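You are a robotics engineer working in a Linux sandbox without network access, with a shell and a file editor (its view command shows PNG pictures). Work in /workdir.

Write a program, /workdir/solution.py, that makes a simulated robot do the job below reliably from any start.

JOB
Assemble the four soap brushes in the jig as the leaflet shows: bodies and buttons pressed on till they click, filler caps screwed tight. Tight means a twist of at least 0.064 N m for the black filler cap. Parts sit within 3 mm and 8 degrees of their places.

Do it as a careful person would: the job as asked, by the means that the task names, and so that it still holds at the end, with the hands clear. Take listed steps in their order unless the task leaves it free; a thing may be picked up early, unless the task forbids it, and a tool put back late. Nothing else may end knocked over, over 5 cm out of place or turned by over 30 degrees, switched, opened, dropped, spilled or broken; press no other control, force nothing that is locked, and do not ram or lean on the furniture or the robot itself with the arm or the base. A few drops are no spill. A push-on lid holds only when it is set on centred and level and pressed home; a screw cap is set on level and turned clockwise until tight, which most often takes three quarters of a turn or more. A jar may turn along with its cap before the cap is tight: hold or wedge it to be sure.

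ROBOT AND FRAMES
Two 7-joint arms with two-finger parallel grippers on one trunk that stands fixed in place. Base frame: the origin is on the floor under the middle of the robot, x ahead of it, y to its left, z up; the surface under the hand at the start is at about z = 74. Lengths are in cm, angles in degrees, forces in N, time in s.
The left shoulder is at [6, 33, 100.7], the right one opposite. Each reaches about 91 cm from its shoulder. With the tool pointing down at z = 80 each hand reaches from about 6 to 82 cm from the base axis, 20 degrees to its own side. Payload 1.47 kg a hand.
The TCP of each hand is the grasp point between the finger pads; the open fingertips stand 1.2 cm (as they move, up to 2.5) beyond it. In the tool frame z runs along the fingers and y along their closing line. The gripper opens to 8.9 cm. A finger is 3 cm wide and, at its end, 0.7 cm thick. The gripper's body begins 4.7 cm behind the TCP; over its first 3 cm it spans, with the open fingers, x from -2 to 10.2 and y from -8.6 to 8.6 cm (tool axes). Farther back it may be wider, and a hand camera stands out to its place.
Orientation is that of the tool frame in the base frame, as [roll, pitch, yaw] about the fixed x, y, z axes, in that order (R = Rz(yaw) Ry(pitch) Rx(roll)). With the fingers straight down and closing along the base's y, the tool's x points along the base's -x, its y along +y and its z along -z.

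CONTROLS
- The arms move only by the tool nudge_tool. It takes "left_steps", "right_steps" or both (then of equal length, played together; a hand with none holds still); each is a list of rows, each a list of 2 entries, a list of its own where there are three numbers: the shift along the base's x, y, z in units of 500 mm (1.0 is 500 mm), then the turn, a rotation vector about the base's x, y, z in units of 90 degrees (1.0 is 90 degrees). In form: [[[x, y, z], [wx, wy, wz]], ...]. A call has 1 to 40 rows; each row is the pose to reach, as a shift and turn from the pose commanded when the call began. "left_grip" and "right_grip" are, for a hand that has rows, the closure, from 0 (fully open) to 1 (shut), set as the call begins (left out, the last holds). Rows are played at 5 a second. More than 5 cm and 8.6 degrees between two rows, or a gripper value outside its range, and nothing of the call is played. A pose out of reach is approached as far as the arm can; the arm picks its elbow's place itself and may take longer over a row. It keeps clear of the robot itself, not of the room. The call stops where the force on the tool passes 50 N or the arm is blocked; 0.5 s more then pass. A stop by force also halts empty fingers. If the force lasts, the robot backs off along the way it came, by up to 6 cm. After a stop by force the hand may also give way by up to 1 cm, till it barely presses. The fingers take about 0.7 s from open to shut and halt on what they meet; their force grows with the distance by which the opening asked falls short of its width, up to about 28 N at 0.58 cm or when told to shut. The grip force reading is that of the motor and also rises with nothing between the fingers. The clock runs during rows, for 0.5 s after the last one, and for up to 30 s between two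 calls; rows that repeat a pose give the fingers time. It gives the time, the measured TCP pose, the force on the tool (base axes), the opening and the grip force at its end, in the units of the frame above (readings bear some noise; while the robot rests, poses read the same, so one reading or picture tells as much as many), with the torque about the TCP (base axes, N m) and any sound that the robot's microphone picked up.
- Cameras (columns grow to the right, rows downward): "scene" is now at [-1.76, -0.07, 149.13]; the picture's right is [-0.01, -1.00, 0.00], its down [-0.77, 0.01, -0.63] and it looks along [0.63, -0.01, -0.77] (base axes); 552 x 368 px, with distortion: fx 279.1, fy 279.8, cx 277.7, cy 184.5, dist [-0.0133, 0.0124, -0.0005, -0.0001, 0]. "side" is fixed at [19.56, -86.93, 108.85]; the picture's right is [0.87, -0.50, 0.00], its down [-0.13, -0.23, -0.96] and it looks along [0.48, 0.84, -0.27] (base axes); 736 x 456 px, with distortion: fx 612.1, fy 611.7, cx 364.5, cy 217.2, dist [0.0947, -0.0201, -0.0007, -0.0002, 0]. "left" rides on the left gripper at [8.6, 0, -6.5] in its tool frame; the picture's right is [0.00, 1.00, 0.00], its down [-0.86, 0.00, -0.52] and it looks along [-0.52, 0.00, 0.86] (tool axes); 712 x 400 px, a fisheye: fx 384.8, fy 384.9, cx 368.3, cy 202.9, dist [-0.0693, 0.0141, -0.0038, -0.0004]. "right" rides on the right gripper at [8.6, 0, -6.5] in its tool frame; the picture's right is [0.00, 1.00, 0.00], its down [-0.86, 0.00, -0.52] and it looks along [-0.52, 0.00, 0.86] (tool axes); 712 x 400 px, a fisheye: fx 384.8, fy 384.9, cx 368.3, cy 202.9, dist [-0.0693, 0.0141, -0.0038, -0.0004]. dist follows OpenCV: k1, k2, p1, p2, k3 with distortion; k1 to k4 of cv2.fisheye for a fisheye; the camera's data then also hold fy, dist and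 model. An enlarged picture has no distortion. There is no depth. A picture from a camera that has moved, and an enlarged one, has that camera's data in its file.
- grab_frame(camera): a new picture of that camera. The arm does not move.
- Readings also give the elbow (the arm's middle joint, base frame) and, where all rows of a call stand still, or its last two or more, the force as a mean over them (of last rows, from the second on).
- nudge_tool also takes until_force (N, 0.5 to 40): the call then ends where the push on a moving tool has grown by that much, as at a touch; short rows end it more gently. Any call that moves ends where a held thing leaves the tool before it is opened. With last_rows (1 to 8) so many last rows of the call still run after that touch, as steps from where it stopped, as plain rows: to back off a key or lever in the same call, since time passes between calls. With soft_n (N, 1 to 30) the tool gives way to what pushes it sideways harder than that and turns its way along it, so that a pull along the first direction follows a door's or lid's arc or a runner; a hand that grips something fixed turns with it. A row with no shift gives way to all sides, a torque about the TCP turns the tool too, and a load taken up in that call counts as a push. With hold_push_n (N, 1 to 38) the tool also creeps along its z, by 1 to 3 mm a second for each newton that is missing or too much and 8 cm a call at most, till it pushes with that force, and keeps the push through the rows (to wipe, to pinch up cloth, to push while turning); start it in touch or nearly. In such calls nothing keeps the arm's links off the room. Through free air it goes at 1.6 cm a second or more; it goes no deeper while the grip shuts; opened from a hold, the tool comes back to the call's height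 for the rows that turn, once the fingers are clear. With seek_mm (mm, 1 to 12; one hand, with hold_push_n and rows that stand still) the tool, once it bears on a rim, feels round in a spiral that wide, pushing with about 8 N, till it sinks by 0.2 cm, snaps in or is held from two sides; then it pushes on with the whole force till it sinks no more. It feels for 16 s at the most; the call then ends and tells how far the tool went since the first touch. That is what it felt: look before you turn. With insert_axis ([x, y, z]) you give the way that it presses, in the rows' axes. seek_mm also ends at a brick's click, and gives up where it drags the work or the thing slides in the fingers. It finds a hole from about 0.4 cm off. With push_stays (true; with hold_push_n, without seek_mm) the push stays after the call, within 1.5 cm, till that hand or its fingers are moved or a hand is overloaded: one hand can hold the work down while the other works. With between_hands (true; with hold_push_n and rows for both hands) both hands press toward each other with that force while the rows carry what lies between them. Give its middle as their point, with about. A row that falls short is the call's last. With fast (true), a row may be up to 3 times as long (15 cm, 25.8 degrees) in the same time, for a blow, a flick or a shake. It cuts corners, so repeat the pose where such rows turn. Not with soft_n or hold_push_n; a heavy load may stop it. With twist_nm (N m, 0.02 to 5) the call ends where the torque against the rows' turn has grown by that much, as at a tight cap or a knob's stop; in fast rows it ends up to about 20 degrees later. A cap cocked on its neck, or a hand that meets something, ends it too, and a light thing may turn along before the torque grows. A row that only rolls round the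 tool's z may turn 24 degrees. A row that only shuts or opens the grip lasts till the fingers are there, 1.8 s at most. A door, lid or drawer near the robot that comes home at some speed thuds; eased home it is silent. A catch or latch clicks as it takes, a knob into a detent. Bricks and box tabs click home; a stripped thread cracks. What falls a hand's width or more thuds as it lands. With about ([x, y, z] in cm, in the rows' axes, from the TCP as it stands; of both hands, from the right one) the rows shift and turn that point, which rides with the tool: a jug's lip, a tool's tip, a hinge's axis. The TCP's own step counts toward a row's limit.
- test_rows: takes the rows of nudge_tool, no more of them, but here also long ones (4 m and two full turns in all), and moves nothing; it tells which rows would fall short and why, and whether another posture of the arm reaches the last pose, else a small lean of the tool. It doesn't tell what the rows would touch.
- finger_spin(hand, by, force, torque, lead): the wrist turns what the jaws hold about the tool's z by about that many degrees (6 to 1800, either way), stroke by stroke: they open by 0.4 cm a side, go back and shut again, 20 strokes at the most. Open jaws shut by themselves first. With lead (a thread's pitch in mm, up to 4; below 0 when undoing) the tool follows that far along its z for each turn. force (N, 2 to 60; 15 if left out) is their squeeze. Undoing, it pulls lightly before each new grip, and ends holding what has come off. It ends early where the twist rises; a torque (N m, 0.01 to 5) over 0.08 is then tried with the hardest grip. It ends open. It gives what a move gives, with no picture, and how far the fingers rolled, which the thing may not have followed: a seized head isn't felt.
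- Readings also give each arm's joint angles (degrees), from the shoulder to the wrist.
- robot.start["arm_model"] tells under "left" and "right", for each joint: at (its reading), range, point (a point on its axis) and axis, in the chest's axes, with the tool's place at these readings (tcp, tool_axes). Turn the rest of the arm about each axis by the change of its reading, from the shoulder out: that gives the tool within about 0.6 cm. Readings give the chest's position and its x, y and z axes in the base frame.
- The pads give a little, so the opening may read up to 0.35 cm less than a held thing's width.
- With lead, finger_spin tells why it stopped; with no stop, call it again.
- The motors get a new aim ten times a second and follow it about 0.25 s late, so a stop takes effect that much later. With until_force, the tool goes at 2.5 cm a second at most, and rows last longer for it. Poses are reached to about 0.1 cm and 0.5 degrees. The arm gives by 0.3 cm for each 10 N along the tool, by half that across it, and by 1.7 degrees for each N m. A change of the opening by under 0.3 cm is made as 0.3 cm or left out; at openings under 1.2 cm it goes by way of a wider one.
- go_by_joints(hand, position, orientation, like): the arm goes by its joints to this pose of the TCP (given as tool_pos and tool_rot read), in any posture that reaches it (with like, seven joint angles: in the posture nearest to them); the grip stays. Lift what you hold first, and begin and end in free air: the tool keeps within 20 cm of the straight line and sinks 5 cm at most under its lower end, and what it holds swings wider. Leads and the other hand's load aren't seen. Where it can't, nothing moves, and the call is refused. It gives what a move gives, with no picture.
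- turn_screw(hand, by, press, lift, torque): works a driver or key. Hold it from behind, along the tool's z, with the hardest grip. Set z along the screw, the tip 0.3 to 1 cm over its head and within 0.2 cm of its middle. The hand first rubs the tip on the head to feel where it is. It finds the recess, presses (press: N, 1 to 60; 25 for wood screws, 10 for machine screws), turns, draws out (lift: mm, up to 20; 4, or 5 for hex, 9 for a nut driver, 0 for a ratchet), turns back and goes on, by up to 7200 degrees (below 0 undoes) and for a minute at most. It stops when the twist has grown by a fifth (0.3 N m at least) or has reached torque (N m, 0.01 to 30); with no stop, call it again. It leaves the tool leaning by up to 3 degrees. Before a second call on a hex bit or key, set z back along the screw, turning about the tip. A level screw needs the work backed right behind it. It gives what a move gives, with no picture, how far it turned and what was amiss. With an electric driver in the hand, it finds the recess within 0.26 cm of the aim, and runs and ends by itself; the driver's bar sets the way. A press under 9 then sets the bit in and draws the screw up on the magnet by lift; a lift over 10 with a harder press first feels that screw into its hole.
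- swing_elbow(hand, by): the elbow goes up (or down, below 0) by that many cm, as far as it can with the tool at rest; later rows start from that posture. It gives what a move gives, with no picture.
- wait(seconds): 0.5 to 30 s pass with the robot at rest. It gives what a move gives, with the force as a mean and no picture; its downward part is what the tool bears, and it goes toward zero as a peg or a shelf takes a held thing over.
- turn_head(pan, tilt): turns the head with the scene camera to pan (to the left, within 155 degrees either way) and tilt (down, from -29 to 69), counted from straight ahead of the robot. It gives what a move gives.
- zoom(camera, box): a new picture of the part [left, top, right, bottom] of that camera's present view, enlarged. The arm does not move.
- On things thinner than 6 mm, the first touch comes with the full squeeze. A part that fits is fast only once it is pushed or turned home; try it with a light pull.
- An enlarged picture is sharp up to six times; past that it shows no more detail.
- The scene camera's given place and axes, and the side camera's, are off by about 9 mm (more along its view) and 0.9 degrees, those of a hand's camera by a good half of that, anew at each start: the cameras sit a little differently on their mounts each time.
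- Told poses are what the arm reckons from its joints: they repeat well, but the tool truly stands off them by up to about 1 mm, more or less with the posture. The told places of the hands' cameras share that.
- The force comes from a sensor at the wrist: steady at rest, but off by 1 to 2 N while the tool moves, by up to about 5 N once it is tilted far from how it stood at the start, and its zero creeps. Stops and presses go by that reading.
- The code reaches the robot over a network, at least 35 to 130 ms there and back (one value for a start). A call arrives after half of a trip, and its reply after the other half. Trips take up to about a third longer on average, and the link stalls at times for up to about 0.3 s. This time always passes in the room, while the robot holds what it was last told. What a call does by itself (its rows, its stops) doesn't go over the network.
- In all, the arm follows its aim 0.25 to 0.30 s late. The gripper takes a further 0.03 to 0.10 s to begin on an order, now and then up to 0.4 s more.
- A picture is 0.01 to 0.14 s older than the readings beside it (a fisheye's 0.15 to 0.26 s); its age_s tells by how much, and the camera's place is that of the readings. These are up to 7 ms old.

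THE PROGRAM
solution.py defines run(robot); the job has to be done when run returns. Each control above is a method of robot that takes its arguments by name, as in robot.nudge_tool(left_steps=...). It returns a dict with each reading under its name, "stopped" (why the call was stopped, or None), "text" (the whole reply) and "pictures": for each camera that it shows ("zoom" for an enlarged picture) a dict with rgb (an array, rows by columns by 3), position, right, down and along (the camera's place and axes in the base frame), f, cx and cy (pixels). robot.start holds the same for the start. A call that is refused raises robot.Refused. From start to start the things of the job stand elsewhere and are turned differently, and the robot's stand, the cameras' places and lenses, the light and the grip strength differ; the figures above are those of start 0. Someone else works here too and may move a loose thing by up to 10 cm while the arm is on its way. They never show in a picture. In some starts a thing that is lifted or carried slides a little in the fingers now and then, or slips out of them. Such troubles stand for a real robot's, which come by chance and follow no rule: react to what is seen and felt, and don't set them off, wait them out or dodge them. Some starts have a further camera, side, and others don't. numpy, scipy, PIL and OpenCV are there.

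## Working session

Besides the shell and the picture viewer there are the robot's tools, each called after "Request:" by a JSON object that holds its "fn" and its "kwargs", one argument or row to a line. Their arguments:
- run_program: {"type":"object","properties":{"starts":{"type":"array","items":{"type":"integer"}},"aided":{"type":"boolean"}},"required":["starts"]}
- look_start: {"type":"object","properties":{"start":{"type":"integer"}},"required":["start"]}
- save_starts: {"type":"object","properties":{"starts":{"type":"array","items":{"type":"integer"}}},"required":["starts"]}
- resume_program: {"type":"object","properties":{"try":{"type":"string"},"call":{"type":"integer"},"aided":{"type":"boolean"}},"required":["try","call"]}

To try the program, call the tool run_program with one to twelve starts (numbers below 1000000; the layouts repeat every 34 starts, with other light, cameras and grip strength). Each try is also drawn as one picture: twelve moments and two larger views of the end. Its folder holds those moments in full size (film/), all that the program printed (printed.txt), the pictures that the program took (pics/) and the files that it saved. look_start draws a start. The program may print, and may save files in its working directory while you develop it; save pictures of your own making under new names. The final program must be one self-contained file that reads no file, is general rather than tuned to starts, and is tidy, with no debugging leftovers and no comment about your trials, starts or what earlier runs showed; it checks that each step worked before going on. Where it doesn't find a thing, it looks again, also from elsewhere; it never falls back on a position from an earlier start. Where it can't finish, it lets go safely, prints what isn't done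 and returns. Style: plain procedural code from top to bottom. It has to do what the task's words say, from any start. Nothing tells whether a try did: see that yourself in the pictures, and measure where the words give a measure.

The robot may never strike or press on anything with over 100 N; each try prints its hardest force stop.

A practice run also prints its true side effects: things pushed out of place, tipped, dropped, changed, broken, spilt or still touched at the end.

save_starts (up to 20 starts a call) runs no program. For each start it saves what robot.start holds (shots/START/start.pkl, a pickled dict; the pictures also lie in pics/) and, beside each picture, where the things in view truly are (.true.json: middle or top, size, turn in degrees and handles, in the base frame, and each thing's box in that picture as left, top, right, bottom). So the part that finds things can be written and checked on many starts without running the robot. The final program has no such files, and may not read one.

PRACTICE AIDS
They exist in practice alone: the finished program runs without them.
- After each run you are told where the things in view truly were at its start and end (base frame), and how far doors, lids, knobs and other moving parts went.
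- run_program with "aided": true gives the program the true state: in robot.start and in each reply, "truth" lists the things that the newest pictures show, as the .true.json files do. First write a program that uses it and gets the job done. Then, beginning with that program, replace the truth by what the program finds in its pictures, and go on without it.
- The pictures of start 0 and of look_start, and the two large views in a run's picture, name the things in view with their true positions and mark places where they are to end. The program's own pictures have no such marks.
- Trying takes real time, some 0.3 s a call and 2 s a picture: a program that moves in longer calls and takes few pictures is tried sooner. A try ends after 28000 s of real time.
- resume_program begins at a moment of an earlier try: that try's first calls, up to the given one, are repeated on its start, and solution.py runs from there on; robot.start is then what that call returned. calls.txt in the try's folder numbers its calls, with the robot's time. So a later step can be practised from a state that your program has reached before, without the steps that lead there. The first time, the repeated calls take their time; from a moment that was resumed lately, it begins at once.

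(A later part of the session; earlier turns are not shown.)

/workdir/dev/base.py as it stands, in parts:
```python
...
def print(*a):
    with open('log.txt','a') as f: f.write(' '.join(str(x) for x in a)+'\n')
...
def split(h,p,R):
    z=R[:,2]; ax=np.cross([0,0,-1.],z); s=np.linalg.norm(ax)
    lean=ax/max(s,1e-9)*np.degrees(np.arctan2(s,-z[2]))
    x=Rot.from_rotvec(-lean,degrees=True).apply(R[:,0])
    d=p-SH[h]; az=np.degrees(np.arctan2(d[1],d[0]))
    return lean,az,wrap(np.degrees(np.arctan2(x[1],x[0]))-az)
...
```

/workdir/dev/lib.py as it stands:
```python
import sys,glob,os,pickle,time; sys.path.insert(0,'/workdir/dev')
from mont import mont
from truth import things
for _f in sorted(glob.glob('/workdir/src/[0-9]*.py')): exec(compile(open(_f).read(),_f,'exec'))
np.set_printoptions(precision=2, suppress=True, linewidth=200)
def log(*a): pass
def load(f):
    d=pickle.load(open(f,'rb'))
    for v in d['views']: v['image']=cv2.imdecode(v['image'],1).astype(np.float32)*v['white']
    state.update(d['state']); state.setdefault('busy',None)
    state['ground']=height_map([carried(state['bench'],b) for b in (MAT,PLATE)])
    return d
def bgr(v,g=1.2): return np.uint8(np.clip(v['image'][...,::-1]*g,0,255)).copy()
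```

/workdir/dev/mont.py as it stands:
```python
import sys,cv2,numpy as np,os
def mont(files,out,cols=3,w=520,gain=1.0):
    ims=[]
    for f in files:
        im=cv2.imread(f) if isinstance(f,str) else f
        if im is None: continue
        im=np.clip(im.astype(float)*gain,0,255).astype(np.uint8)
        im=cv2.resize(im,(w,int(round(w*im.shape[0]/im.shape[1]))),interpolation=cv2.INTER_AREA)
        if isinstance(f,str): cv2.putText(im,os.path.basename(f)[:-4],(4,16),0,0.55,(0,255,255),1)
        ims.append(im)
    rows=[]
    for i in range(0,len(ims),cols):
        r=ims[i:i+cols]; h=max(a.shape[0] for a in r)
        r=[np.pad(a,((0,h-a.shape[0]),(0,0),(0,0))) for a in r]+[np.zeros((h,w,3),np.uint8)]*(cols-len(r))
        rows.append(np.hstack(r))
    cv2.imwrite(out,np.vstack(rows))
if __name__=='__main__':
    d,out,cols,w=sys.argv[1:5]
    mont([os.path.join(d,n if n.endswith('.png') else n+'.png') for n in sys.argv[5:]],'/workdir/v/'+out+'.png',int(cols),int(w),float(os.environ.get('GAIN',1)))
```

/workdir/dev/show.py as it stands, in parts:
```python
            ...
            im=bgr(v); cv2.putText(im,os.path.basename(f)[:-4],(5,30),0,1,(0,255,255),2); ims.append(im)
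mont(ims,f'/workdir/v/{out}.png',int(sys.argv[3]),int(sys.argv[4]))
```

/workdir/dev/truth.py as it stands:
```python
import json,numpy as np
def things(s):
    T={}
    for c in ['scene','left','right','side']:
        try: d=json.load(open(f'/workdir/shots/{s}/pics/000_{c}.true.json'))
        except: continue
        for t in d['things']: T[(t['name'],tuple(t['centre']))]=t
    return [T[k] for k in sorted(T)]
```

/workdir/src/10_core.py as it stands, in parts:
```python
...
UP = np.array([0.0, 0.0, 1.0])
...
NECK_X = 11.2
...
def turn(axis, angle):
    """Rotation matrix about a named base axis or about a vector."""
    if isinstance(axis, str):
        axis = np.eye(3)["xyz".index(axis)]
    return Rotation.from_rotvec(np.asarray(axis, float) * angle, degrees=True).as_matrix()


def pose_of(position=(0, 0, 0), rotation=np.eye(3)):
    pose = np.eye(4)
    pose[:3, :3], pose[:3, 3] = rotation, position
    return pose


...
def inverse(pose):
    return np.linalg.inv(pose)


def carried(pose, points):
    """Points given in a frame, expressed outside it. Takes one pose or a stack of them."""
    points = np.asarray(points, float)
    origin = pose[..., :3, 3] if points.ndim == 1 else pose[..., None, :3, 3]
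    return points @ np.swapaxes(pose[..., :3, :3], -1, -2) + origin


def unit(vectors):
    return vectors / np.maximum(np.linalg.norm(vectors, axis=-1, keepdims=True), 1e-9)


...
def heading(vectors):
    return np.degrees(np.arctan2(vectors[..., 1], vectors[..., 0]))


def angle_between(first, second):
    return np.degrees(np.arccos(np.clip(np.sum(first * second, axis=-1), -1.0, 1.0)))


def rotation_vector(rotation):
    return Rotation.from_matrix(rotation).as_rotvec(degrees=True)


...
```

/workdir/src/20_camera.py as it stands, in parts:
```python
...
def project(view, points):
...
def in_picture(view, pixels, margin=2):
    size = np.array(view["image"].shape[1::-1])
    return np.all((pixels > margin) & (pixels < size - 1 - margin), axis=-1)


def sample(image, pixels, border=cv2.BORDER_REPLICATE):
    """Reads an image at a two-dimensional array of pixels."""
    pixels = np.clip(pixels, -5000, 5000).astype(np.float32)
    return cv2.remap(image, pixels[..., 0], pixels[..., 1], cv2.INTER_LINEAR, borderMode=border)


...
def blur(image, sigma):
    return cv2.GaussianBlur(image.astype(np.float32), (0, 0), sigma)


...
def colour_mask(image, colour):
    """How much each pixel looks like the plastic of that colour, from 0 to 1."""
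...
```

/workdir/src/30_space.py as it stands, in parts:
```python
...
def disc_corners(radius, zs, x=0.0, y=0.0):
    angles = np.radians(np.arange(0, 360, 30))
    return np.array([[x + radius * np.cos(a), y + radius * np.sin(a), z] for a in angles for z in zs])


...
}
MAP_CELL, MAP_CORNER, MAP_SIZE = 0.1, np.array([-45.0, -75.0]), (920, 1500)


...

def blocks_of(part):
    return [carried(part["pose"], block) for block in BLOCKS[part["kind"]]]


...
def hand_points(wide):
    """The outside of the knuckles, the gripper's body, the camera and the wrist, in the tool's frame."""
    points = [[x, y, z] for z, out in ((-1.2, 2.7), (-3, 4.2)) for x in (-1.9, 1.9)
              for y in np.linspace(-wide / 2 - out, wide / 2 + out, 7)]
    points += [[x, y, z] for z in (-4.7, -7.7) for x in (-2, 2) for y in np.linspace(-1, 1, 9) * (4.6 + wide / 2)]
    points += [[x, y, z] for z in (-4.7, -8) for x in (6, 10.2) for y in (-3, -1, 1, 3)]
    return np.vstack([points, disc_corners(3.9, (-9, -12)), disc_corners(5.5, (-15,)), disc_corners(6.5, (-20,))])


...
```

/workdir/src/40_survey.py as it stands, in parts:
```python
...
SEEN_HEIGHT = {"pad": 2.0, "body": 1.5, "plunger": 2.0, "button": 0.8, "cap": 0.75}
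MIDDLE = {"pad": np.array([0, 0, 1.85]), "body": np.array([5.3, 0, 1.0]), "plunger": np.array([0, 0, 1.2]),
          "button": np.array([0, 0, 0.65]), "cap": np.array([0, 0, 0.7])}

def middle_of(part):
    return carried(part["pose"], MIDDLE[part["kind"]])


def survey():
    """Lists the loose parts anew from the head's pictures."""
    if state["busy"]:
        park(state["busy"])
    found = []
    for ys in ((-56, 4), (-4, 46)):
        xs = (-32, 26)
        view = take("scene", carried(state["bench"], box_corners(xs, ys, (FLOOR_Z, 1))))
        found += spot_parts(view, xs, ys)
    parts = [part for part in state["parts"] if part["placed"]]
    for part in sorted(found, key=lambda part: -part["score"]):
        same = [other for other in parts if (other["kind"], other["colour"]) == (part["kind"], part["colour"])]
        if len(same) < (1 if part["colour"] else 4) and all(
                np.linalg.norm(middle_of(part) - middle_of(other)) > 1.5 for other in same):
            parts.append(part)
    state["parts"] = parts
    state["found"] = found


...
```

View /workdir/v/a.png

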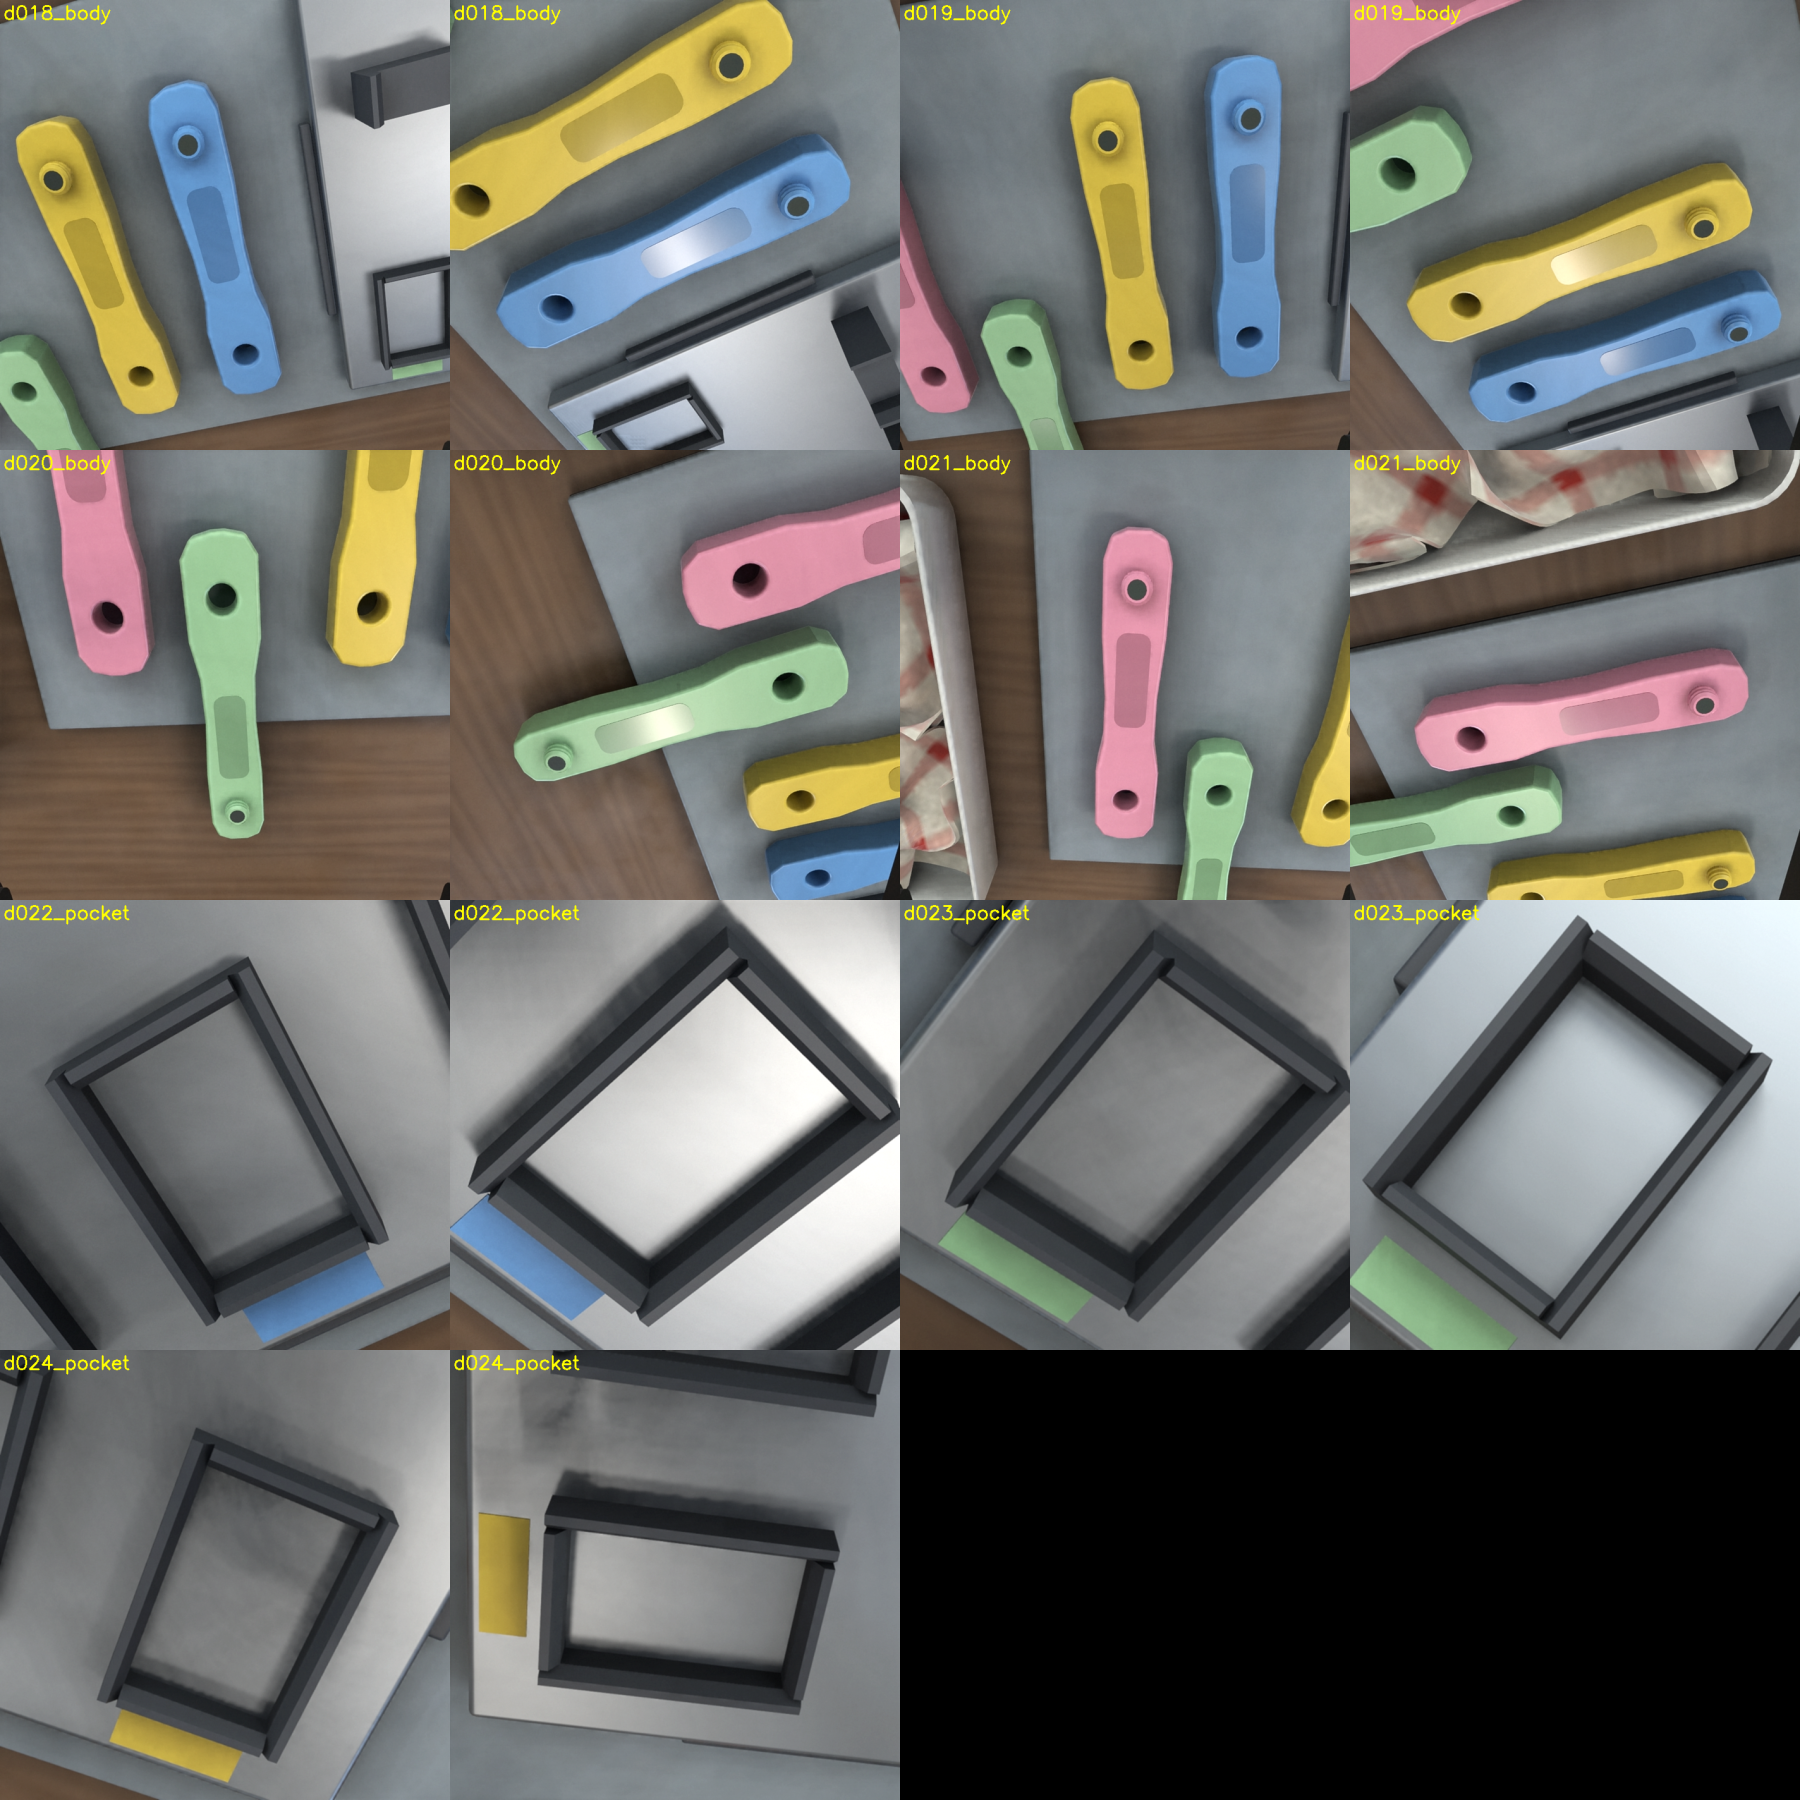

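View /workdir/v/b.png

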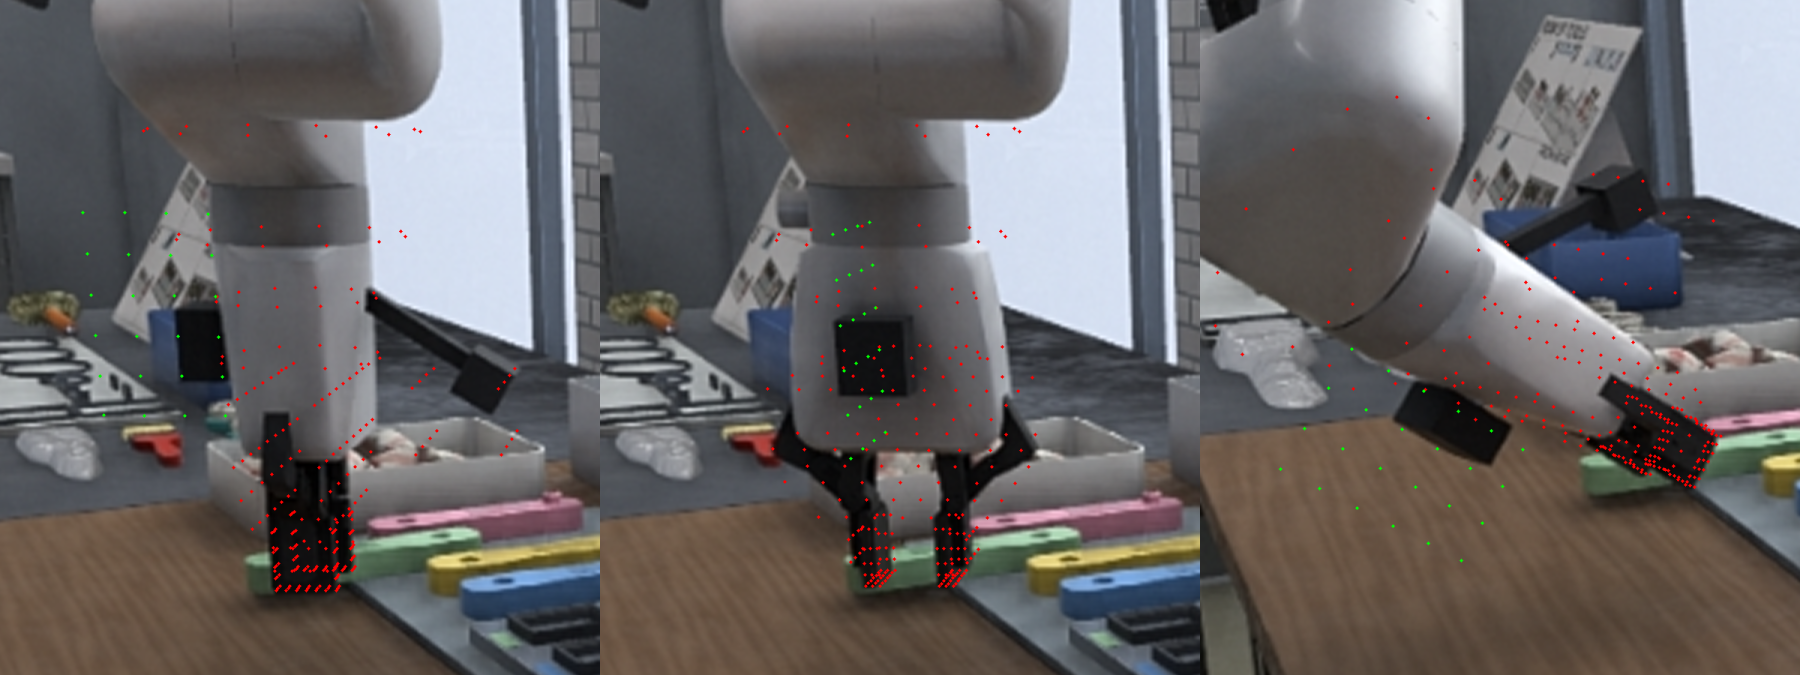

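```bash
cd /workdir && cat > src/35_shapes.py <<'EOF'


# ---------------------------------------------------------------- the parts' edges
# A shape is a table with one row for each bit of edge: its point, its direction, the normals of the
# two faces that meet there, its weight if both faces are seen, and its weight if only one is.

def circle(radius, x=0.0):
    angles = np.radians(np.arange(0, 360, 10))
    return np.column_stack([x + radius * np.cos(angles), radius * np.sin(angles), 0 * angles])


def mirrored(half):
    """A closed outline from the corners of its half on the +y side, listed from +x to -x."""
    return np.array([[x, y, 0] for x, y in half] + [[x, -y, 0] for x, y in half[::-1]], float)


def rim(outline, inset, z, slopes, crease=1.0, silhouette=1.0):
    """A level edge round an outline. The slopes are the elevations of its faces' normals."""
    rows = []
    for start, end in zip(outline, np.roll(outline, -1, 0)):
        length, along = np.linalg.norm(end - start), unit(end - start)
        outward, count = np.cross(along, UP), int(length / 0.25) + 1
        faces = [np.cos(slope) * outward + np.sin(slope) * UP for slope in np.radians(slopes)]
        for share in (np.arange(count) + 0.5) / count:
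            rows.append([*(start + (end - start) * share - inset * outward + z * UP), *along, *faces[0], *faces[1],
                         crease * length / count, silhouette * length / count])
    return np.array(rows)


def flank(outline, low, high):
    """The upright edges at an outline's corners; they count where they are part of the silhouette."""
    outward = np.cross(unit(np.roll(outline, -1, 0) - outline), UP)
    count = int((high - low) / 0.15) + 1
    return np.array([[*(corner + (low + (high - low) * share) * UP), *UP, *before, *after, 0, (high - low) / count]
                     for corner, before, after in zip(outline, np.roll(outward, 1, 0), outward)
                     for share in (np.arange(count) + 0.5) / count])


def drum(outline, low, high, bevel, crease):
    """An upright prism with a bevelled top edge."""
    return np.vstack([rim(outline, 0, low, (-90, 0)), flank(outline, low, high - bevel),
                      rim(outline, 0, high - bevel, (0, 45), crease), rim(outline, bevel, high, (45, 90), crease)])


PAD_OUTLINE = mirrored([(2.3, 1.36), (2.16, 1.5), (-2.16, 1.5), (-2.3, 1.36)])
BODY_OUTLINE = mirrored([(13.35, 0.5), (13.0, 1.15), (12.1, 1.5), (8.95, 1.5), (5.6, 1.3), (3.3, 1.35), (1.8, 1.7),
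                         (-1.7, 1.7), (-2.4, 1.3), (-2.7, 0.6)])
BORE = rim(circle(0.72), 0, 2.0, (90, 90), 3.0)
NECK = rim(circle(0.425, NECK_X), 0, 2.8, (90, 90), 3.0)
SHAPES = {
    "pad": np.vstack([drum(PAD_OUTLINE, 1.5, 2.2, 0.1, 0.1), rim(circle(0.45), 0, 2.6, (90, 90), 0.7)]),
    "body": np.vstack([drum(BODY_OUTLINE, 0, 2.0, 0.06, 0.1), BORE, NECK]),
    "plunger": np.vstack([drum(circle(0.6), 0, 2.4, 0.08, 0.4)]),
    "button": drum(circle(1.1), 0, 1.3, 0.12, 0.15),
    "cap": np.vstack([drum(circle(1.08), 0, 1.4, 0.1, 0.2), rim(circle(0.71), 0, 0, (-90, -90), 1.5)]),
}


def visible_edges(view, shape, pose):
    """The points, pixels, normals in the picture and weights of the bits of edge that a view shows."""
    sight = carried(inverse(pose), view["pose"][:3, 3]) - shape[:, :3]
    facing = sum(np.sum(shape[:, start:start + 3] * sight, axis=1) > 0 for start in (6, 9))
    weights = np.choose(facing, [0, shape[:, 13], shape[:, 12]])
    shape, weights = shape[weights > 0], weights[weights > 0]
    points = carried(pose, shape[:, :3])
    pixels = project(view, points)
    along = project(view, points + 0.01 * shape[:, 3:6] @ pose[:3, :3].T) - pixels
    weights = weights * np.linalg.norm(along, axis=1) / (0.01 * magnification(view, points))
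    shown = in_picture(view, pixels)
    return points[shown], pixels[shown], unit(along[shown, ::-1] * [1, -1]), weights[shown]


def magnification(view, points):
    """Pixels for each cm at the points."""
    return view["focal"][0] / ((points - view["pose"][:3, 3]) @ view["pose"][:3, 2])


def features(view, point, colour):
    """The picture as smooth channels in which a change of colour counts more than one of brightness."""
    logs = np.log(blur(view["image"], max(0.012 * magnification(view, point), 0.8)) + 10)
    level = logs.mean(-1, keepdims=True)
    return np.float32(2.5 * (logs - level) + (0.4 if colour else 0.7) * level)


def edge_field(view, point, colour, cell):
    """A small picture of how clearly edges run at each angle, and its scale."""
    scale = 1 / (cell * magnification(view, point))
    fine = cv2.resize(features(view, point, colour), None, fx=2 * scale, fy=2 * scale, interpolation=cv2.INTER_AREA)
    down, right = np.gradient(fine, axis=(0, 1))
    double = np.stack([np.sum(right ** 2 - down ** 2, -1), np.sum(2 * right * down, -1)], -1)
    field = double / (np.linalg.norm(double, axis=-1, keepdims=True) + 0.045 ** 2)
    if colour:
        mask = cv2.resize(colour_mask(view["image"], colour), field.shape[1::-1], interpolation=cv2.INTER_AREA)
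        field *= cv2.dilate(mask, np.ones((5, 5)))[..., None]
    return cv2.resize(blur(field, 1.6), None, fx=0.5, fy=0.5, interpolation=cv2.INTER_AREA), scale


def search_shape(views, part, rotations, middles, count):
    """The few poses, among these rotations and places of its middle, that best explain the pictures."""
    shape, middle, centre = SHAPES[part["kind"]], MIDDLE[part["kind"]], middles.mean(0)
    cell, scores = 0.12 if part["kind"] == "body" else 0.07, np.zeros((len(rotations), len(middles)), np.float32)
    for view in views:
        field, scale = edge_field(view, centre, colour_of(part), cell)
        places = ((project(view, middles) + 0.5) * scale - 0.5)[None]
        for index, rotation in enumerate(rotations):
            _, pixels, normals, weights = visible_edges(view, shape, pose_of(centre - rotation @ middle, rotation))
            if len(pixels) == 0:
                continue
            offsets = np.int32(np.rint((pixels - project(view, centre)) * scale))
            reach = np.abs(offsets).max()
            template = np.zeros((2 * reach + 1, 2 * reach + 1, 2), np.float32)
            double = np.column_stack([normals[:, 0] ** 2 - normals[:, 1] ** 2, 2 * normals[:, 0] * normals[:, 1]])
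            np.add.at(template, (offsets[:, 1] + reach, offsets[:, 0] + reach), double * weights[:, None])
            padded = cv2.copyMakeBorder(field, *[int(reach)] * 4, cv2.BORDER_CONSTANT)
            match = cv2.matchTemplate(padded, template, cv2.TM_CCORR)
            scores[index] += sample(match, places, cv2.BORDER_CONSTANT)[0] - 0.15 * weights.sum()
    best = np.argsort(-scores.max(1))[:count]
    return [pose_of(middles[scores[index].argmax()] - rotations[index] @ middle, rotations[index]) for index in best]


def colour_of(part):
    return "orange" if part["kind"] == "button" else part["colour"]


def edge_gaps(view, channels, shape, pose, reach):
    """For each visible bit of edge: how far off the nearest clear edge in the picture is, and how clear."""
    points, pixels, normals, weights = visible_edges(view, shape, pose)
    if len(points) == 0:
        return points, normals, weights, weights, weights
    offsets, zoom = np.linspace(-reach, reach, 41), magnification(view, points)[:, None, None]
    line = pixels[:, None] + normals[:, None] * offsets[:, None] * zoom
    steps = [0.02 * zoom * direction[:, None] for direction in (normals, normals[:, ::-1] * [1, -1])]
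    across, along = (np.linalg.norm(sample(channels, line + step) - sample(channels, line - step), axis=-1)
                     for step in steps)
    summit = (across >= np.roll(across, 1, 1)) & (across >= np.roll(across, -1, 1)) & (np.abs(offsets) < reach)
    clear = np.maximum(across - along, 0) * summit
    nearest = np.argmax(np.sqrt(clear) * np.exp(-(offsets / reach) ** 2), axis=1)
    clear = clear[np.arange(len(points)), nearest]
    return points, normals / zoom[:, 0], weights, offsets[nearest], clear ** 2 / (clear ** 2 + 0.06 ** 2)


def refine_shape(views, part, pose, spread=None, expected=None, shape=None):
    """Moves a pose onto the edges in the pictures. Returns it with the matched and the whole edge length.

    The spread tells how far (three shifts, three turns, in its own axes) it may be from the expected pose.
    """
    shape, middle = SHAPES[part["kind"]] if shape is None else shape, MIDDLE[part["kind"]]
    channels = [features(view, carried(pose, middle), colour_of(part)) for view in views]
    expected = pose if expected is None else expected
    stiffness = 0.02 / np.array((3, 3, 3, 60, 60, 60) if spread is None else spread)
    stiffness = stiffness[:, None] * np.kron(np.eye(2), expected[:3, :3].T)
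    for reach in (0.3, 0.3, 0.2, 0.2, 0.12, 0.12, 0.08, 0.06, 0.06, 0.06):
        centre, rows, gaps, trust, whole = carried(pose, middle), [], [], [], 0.0
        for view, channel in zip(views, channels):
            points, normals, weights, offsets, clear = edge_gaps(view, channel, shape, pose, reach)
            push = np.column_stack([np.sum((project(view, points + 0.01 * axis) - project(view, points)) * normals, 1)
                                    for axis in np.eye(3)]) / 0.01
            rows.append(np.hstack([push, np.radians(np.cross(points - centre, push))]))
            gaps.append(offsets)
            trust.append(weights * clear)
            whole += weights.sum()
        rows, gaps, trust = np.vstack(rows), np.concatenate(gaps), np.concatenate(trust)
        back = np.concatenate([carried(expected, middle) - centre, rotation_vector(expected[:3, :3] @ pose[:3, :3].T)])
        change = np.zeros(6)
        for _ in range(4):
            root = np.sqrt(trust / (1 + ((gaps - rows @ change) / (0.3 * reach)) ** 2))
            change = np.linalg.lstsq(np.vstack([rows * root[:, None], stiffness]),
                                     np.concatenate([gaps * root, stiffness @ back]), rcond=None)[0]
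        rotation = turn(change[3:], 1) @ pose[:3, :3]
        pose = pose_of(centre + change[:3] - rotation @ middle, rotation)
    return pose, np.sum(trust * np.exp(-(gaps / 0.05) ** 2)), max(whole, 1e-6)


def leanings(tilts, step):
    """Rotations that lean the z axis by these angles, in directions about a step apart."""
    return [turn("z", yaw) @ turn("y", tilt) @ turn("z", -yaw) for tilt in tilts
            for yaw in np.linspace(0, 360, max(1, round(360 * np.sin(np.radians(tilt)) / step)), endpoint=False)]


def lattice(centre, spans, step):
    axes = [np.arange(-round(span / step), round(span / step) + 1) * step for span in spans]
    return centre + np.stack(np.meshgrid(*axes), -1).reshape(-1, 3)


def fit_loose(views, part):
    """The pose of a loose part near its rough place, and the share of its edges that the pictures show."""
    kind, yaw = part["kind"], heading(part["pose"][:3, 0])
    if kind == "body":
        rotations = [turn("z", yaw + flip + off) @ turn("y", pitch)
                     for flip in (0, 180) for off in range(-12, 13, 2) for pitch in (-8, 0, 8)]
    elif kind == "pad":
        rotations = [lean @ turn("z", spin) for lean in leanings((0, 17, 34), 22) for spin in range(0, 180, 9)]
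    else:
        rotations = leanings(range(0, 181, 15), 15)
    middles = lattice(middle_of(part) + 0.2 * UP, (1.7, 1.7, 1.2), 0.1)
    fits = [refine_shape(views, part, pose) for pose in search_shape(views, part, rotations, middles, 8)]
    pose, matched, whole = max(fits, key=lambda fit: fit[1] - 0.45 * fit[2])
    return pose, matched / whole
EOF
python - <<'EOF'
import re
s=open('/workdir/src/40_survey.py').read()
a=s.index('MIDDLE = {'); b=s.index('def survey')
blk=s[a:b]
s=s[:a].rstrip('\n')+'\n\n\n'+s[b:]
open('/workdir/src/40_survey.py','w').write(s)
t=open('/workdir/src/30_space.py').read()
mid=blk[:blk.index('\n\n')]; fn=blk[blk.index('def middle_of'):]
t=t.replace('MAP_CELL, MAP_CORNER',mid+'\nMAP_CELL, MAP_CORNER',1).replace('def blocks_of',fn+'def blocks_of',1)
t=t.replace("    return np.vstack([points, disc_corners(3.9","    points += [[-5.9, y, z] for y in (-1.8, 1.8) for z in (-8, -12)]\n    return np.vstack([points, disc_corners(3.9")
open('/workdir/src/30_space.py','w').write(t)
EOF
cat >> dev/lib.py <<'EOF'
def overlay(v,shape,pose,im=None,col=(0,0,255),crop=None,size=400):
    im=bgr(v) if im is None else im
    pts,px,n,w=visible_edges(v,shape,pose)
    if crop:
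        c=project(v,crop[0]); s=size/2/(crop[1]*magnification(v,crop[0]))
        M=np.float32([[s,0,size/2-s*c[0]],[0,s,size/2-s*c[1]]]); im=cv2.warpAffine(im,M,(size,size),flags=cv2.INTER_CUBIC); px=px*s+M[:,2]
    for q in px: cv2.circle(im,(int(round(q[0]*16)),int(round(q[1]*16))),16,col,-1,cv2.LINE_AA,4)
    return im
def desc(pose):
    return '%s tilt %.1f dir %.0f yaw %.1f'%(pose[:3,3],angle_between(pose[:3,2],UP),heading(pose[:3,2]),heading(pose[:3,0]))
EOF
cat > dev/fit1.py <<'EOF'
from lib import *
ims=[]; R={'pad':3.2,'body':9.5,'plunger':1.5,'cap':1.6,'button':1.6}
out=sys.argv[1]; kinds=sys.argv[2].split(',')
for d in sys.argv[3:]:
  for k in kinds:
    for f in sorted(glob.glob(f'/workdir/runs/{d}/d*_{k}.pkl')):
        D=load(f); part=D['part']; t=time.time()
        pose,q=fit_loose(D['views'],part)
        print(f[14:],part['colour'],desc(pose),'q %.2f'%q,'off',carried(pose,MIDDLE[k])-middle_of(part),'%.1fs'%(time.time()-t))
        for v in D['views']:
            im=overlay(v,SHAPES[k],pose,crop=(carried(pose,MIDDLE[k]),R[k]),size=int(os.environ.get('S',400)),col=(0,0,255) if k!='button' else (255,0,0)); cv2.putText(im,'%s %.2f'%(f[-14:-4],q),(4,16),0,.55,(0,255,255),1); ims.append(im)
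mont(ims,f'/workdir/v/{out}.png',int(os.environ.get('C',4)),int(os.environ.get('S',400)))
EOF
python dev/fit1.py a pad,plunger,cap,button,body 011_start0 011_start3
```

```text
011_start0/d004_pad.pkl pink [ 75.92 -46.14  73.46] tilt 7.1 dir -30 yaw 102.8 q 0.14 off [-1.51 -1.82 -0.53] 2.8s
011_start0/d007_pad.pkl green [ 73.64 -34.02  74.87] tilt 3.6 dir -25 yaw 66.0 q 0.64 off [ 0.06 -0.   -0.01] 2.8s
011_start0/d010_pad.pkl yellow [ 73.52 -25.65  74.91] tilt 3.5 dir -99 yaw 0.3 q 0.78 off [ 0.22 -0.14  0.03] 2.7s
011_start0/d015_pad.pkl blue [ 78.   -19.18  74.83] tilt 3.0 dir 61 yaw 145.3 q 0.69 off [-0.73  0.17  0.85] 2.8s
011_start0/d005_plunger.pkl None [ 51.11 -38.7   76.43] tilt 178.9 dir -141 yaw -45.6 q 0.87 off [-0.26  0.19  0.06] 1.3s
011_start0/d006_plunger.pkl None [ 45.11 -34.03  76.4 ] tilt 178.8 dir -120 yaw -159.7 q 0.86 off [-0.09  0.08  0.03] 1.3s
011_start0/d016_plunger.pkl None [87.38 -8.42 74.64] tilt 89.2 dir -90 yaw -0.3 q 0.34 off [ 1.54  1.78 -0.53] 1.3s
011_start0/d017_plunger.pkl None [87.75  9.56 75.15] tilt 83.9 dir 92 yaw 0.8 q 0.48 off [1.91 0.98 0.11] 1.2s
011_start0/d003_cap.pkl None [ 58.36 -46.16  75.49] tilt 179.8 dir -26 yaw -171.9 q 0.88 off [-0.09  0.07  0.11] 1.3s
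011_start0/d008_cap.pkl None [ 55.48 -32.71  75.08] tilt 4.2 dir -11 yaw -24.8 q 0.75 off [ 0.93 -0.24  0.2 ] 1.3s
011_start0/d011_cap.pkl None [ 45.61 -24.11  74.14] tilt 2.5 dir -80 yaw -3.9 q 0.79 off [ 0.46 -0.24  0.17] 1.3s
011_start0/d014_cap.pkl None [ 58.05 -19.93  75.03] tilt 2.3 dir -146 yaw -31.4 q 0.75 off [ 0.24 -0.16  0.16] 1.2s
011_start0/d002_button.pkl None [ 69.18 -46.5   75.19] tilt 177.4 dir -2 yaw -177.3 q 0.89 off [ 0.19 -0.11 -0.08] 1.2s
011_start0/d009_button.pkl None [ 63.69 -30.55  76.13] tilt 178.0 dir 39 yaw 66.4 q 0.91 off [ 0.36 -0.18 -0.05] 1.2s
011_start0/d012_button.pkl None [ 63.39 -22.27  76.1 ] tilt 178.2 dir 39 yaw 179.4 q 0.89 off [ 0.47 -0.19 -0.08] 1.2s
011_start0/d013_button.pkl None [ 53.45 -20.98  75.23] tilt 177.9 dir 46 yaw 173.3 q 0.86 off [ 0.45 -0.23 -0.05] 1.3s
011_start0/d018_body.pkl blue [61.11 18.55 74.92] tilt 0.1 dir -80 yaw 0.1 q 0.69 off [ 0.39 -0.23  0.04] 1.9s
011_start0/d019_body.pkl yellow [61.09 24.5  74.89] tilt 2.1 dir 84 yaw 0.2 q 0.77 off [ 0.48 -0.37 -0.01] 1.9s
011_start0/d020_body.pkl green [61.66 31.36 74.84] tilt 0.4 dir 2 yaw -178.2 q 0.69 off [ 0.55 -0.25  0.  ] 2.0s
011_start0/d021_body.pkl pink [61.1  36.52 74.84] tilt 0.4 dir 101 yaw 0.1 q 0.67 off [ 0.5  -0.06 -0.03] 2.0s
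011_start3/d003_pad.pkl green [ 76.82 -28.32  74.55] tilt 21.3 dir -90 yaw 169.5 q 0.79 off [-0.33 -0.16  0.45] 2.8s
011_start3/d006_pad.pkl yellow [ 84.59 -21.53  74.35] tilt 14.7 dir -1 yaw -4.2 q 0.91 off [-0.41 -0.2   0.32] 2.7s
011_start3/d007_pad.pkl pink [ 77.41 -15.62  74.82] tilt 3.4 dir 7 yaw 92.9 q 0.76 off [ 0.42 -0.31 -0.06] 2.8s
011_start3/d012_pad.pkl blue [87.84 -4.85 73.88] tilt 2.0 dir -26 yaw 44.3 q 0.82 off [ 0.32 -0.36 -0.09] 2.6s
011_start3/d005_plunger.pkl None [ 67.44 -25.32  77.19] tilt 178.3 dir -107 yaw 179.2 q 0.81 off [-0.48 -0.08 -0.09] 1.3s
011_start3/d015_plunger.pkl None [58.06 -0.01 76.36] tilt 178.8 dir -66 yaw 161.0 q 0.83 off [-0.35 -0.05 -0.01] 1.3s
011_start3/d016_plunger.pkl None [50.7   1.   76.33] tilt 179.9 dir 35 yaw -167.6 q 0.76 off [-0.35 -0.08 -0.05] 1.3s
011_start3/d018_plunger.pkl None [60.13 39.5  74.45] tilt 90.6 dir -90 yaw 0.2 q 0.30 off [ 0.89  1.68 -0.74] 1.3s
011_start3/d002_cap.pkl None [ 69.71 -31.4   74.07] tilt 3.1 dir 7 yaw 8.7 q 0.71 off [ 0.24 -0.29  0.09] 1.3s
011_start3/d010_cap.pkl None [62.83 -6.31 74.94] tilt 3.9 dir 1 yaw -36.4 q 0.73 off [ 0.35 -0.25  0.06] 1.3s
011_start3/d013_cap.pkl None [59.32 -3.79 74.65] tilt 32.3 dir -178 yaw 58.7 q 0.72 off [-0.31  0.03  0.57] 1.3s
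011_start3/d014_cap.pkl None [59.86 -0.78 75.08] tilt 109.0 dir 0 yaw -178.9 q 0.56 off [1.47 1.14 0.18] 1.2s
011_start3/d004_button.pkl None [ 56.2  -27.41  75.3 ] tilt 177.8 dir 164 yaw 12.7 q 0.86 off [ 0.38 -0.41  0.03] 1.3s
011_start3/d008_button.pkl None [ 58.32 -12.87  75.12] tilt 175.9 dir 120 yaw 74.9 q 0.81 off [ 0.55 -0.29 -0.15] 1.3s
011_start3/d009_button.pkl None [ 68.97 -12.02  76.05] tilt 176.8 dir -179 yaw 55.7 q 0.86 off [ 0.62 -0.3  -0.12] 1.3s
011_start3/d011_button.pkl None [67.87 -5.   76.04] tilt 177.1 dir -150 yaw -91.7 q 0.88 off [ 0.67 -0.27 -0.13] 1.3s
011_start3/d017_body.pkl blue [65.9  33.79 74.97] tilt 2.2 dir -93 yaw 0.2 q 0.65 off [0.41 0.15 0.1 ] 2.1s
011_start3/d019_body.pkl yellow [65.93 39.74 75.03] tilt 2.0 dir -95 yaw 0.2 q 0.67 off [0.56 0.17 0.17] 2.0s
011_start3/d020_body.pkl green [65.87 45.68 74.8 ] tilt 0.3 dir 83 yaw 0.0 q 0.52 off [ 0.43  0.1  -0.07] 2.1s
011_start3/d021_body.pkl pink [65.98 51.68 75.02] tilt 3.2 dir 134 yaw 0.2 q 0.55 off [0.63 0.21 0.35] 2.0s
```

```bash
cd /workdir && cat > dev/fit2.py <<'EOF'
from lib import *
ims=[]; R={'pad':3.0,'body':9,'plunger':1.3,'cap':1.45,'button':1.45}
out=sys.argv[1]; S=int(os.environ.get('S',500))
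for f in sys.argv[2:]:
    f=glob.glob('/workdir/runs/'+f+'*')[0]
    D=load(f); part=D['part']; k=part['kind']
    pose,q=fit_loose(D['views'],part)
    if os.environ.get('UPR'):
        m=carried(pose,MIDDLE[k]); Rr=turn('z',heading(pose[:3,0])); e=pose_of(m-Rr@MIDDLE[k],Rr)
        pose,a,b=refine_shape(D['views'],part,e,(3,3,3,.01,.01,60)); q=a/b
    print(f[14:],desc(pose),'q %.2f'%q)
    for v in D['views']:
        ims.append(overlay(v,SHAPES[k],pose,im=bgr(v,2.2 if k=='cap' else 1.2),crop=(carried(pose,MIDDLE[k]),R[k]),size=S,col=(0,0,255) if k!='button' else (255,0,0)))
mont(ims,f'/workdir/v/{out}.png',int(os.environ.get('C',4)),S)
EOF
UPR=1 S=450 python dev/fit2.py a 011_start0/d007 011_start0/d005 011_start0/d014 011_start0/d012 011_start0/d010 011_start0/d011
```

```text
011_start0/d007_pad.pkl [ 73.75 -34.05  74.91] tilt 0.0 dir 10 yaw 66.0 q 0.60
011_start0/d005_plunger.pkl [ 51.11 -38.71  74.11] tilt 0.0 dir 48 yaw -63.3 q 0.80
011_start0/d014_cap.pkl [ 58.02 -19.94  75.04] tilt 0.0 dir -98 yaw -53.9 q 0.73
011_start0/d012_button.pkl [ 63.41 -22.26  74.91] tilt 0.0 dir 13 yaw -138.5 q 0.86
011_start0/d010_pad.pkl [ 73.5  -25.77  74.83] tilt 0.0 dir -59 yaw 0.1 q 0.69
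011_start0/d011_cap.pkl [ 45.61 -24.15  74.13] tilt 0.0 dir -113 yaw 3.4 q 0.77
```

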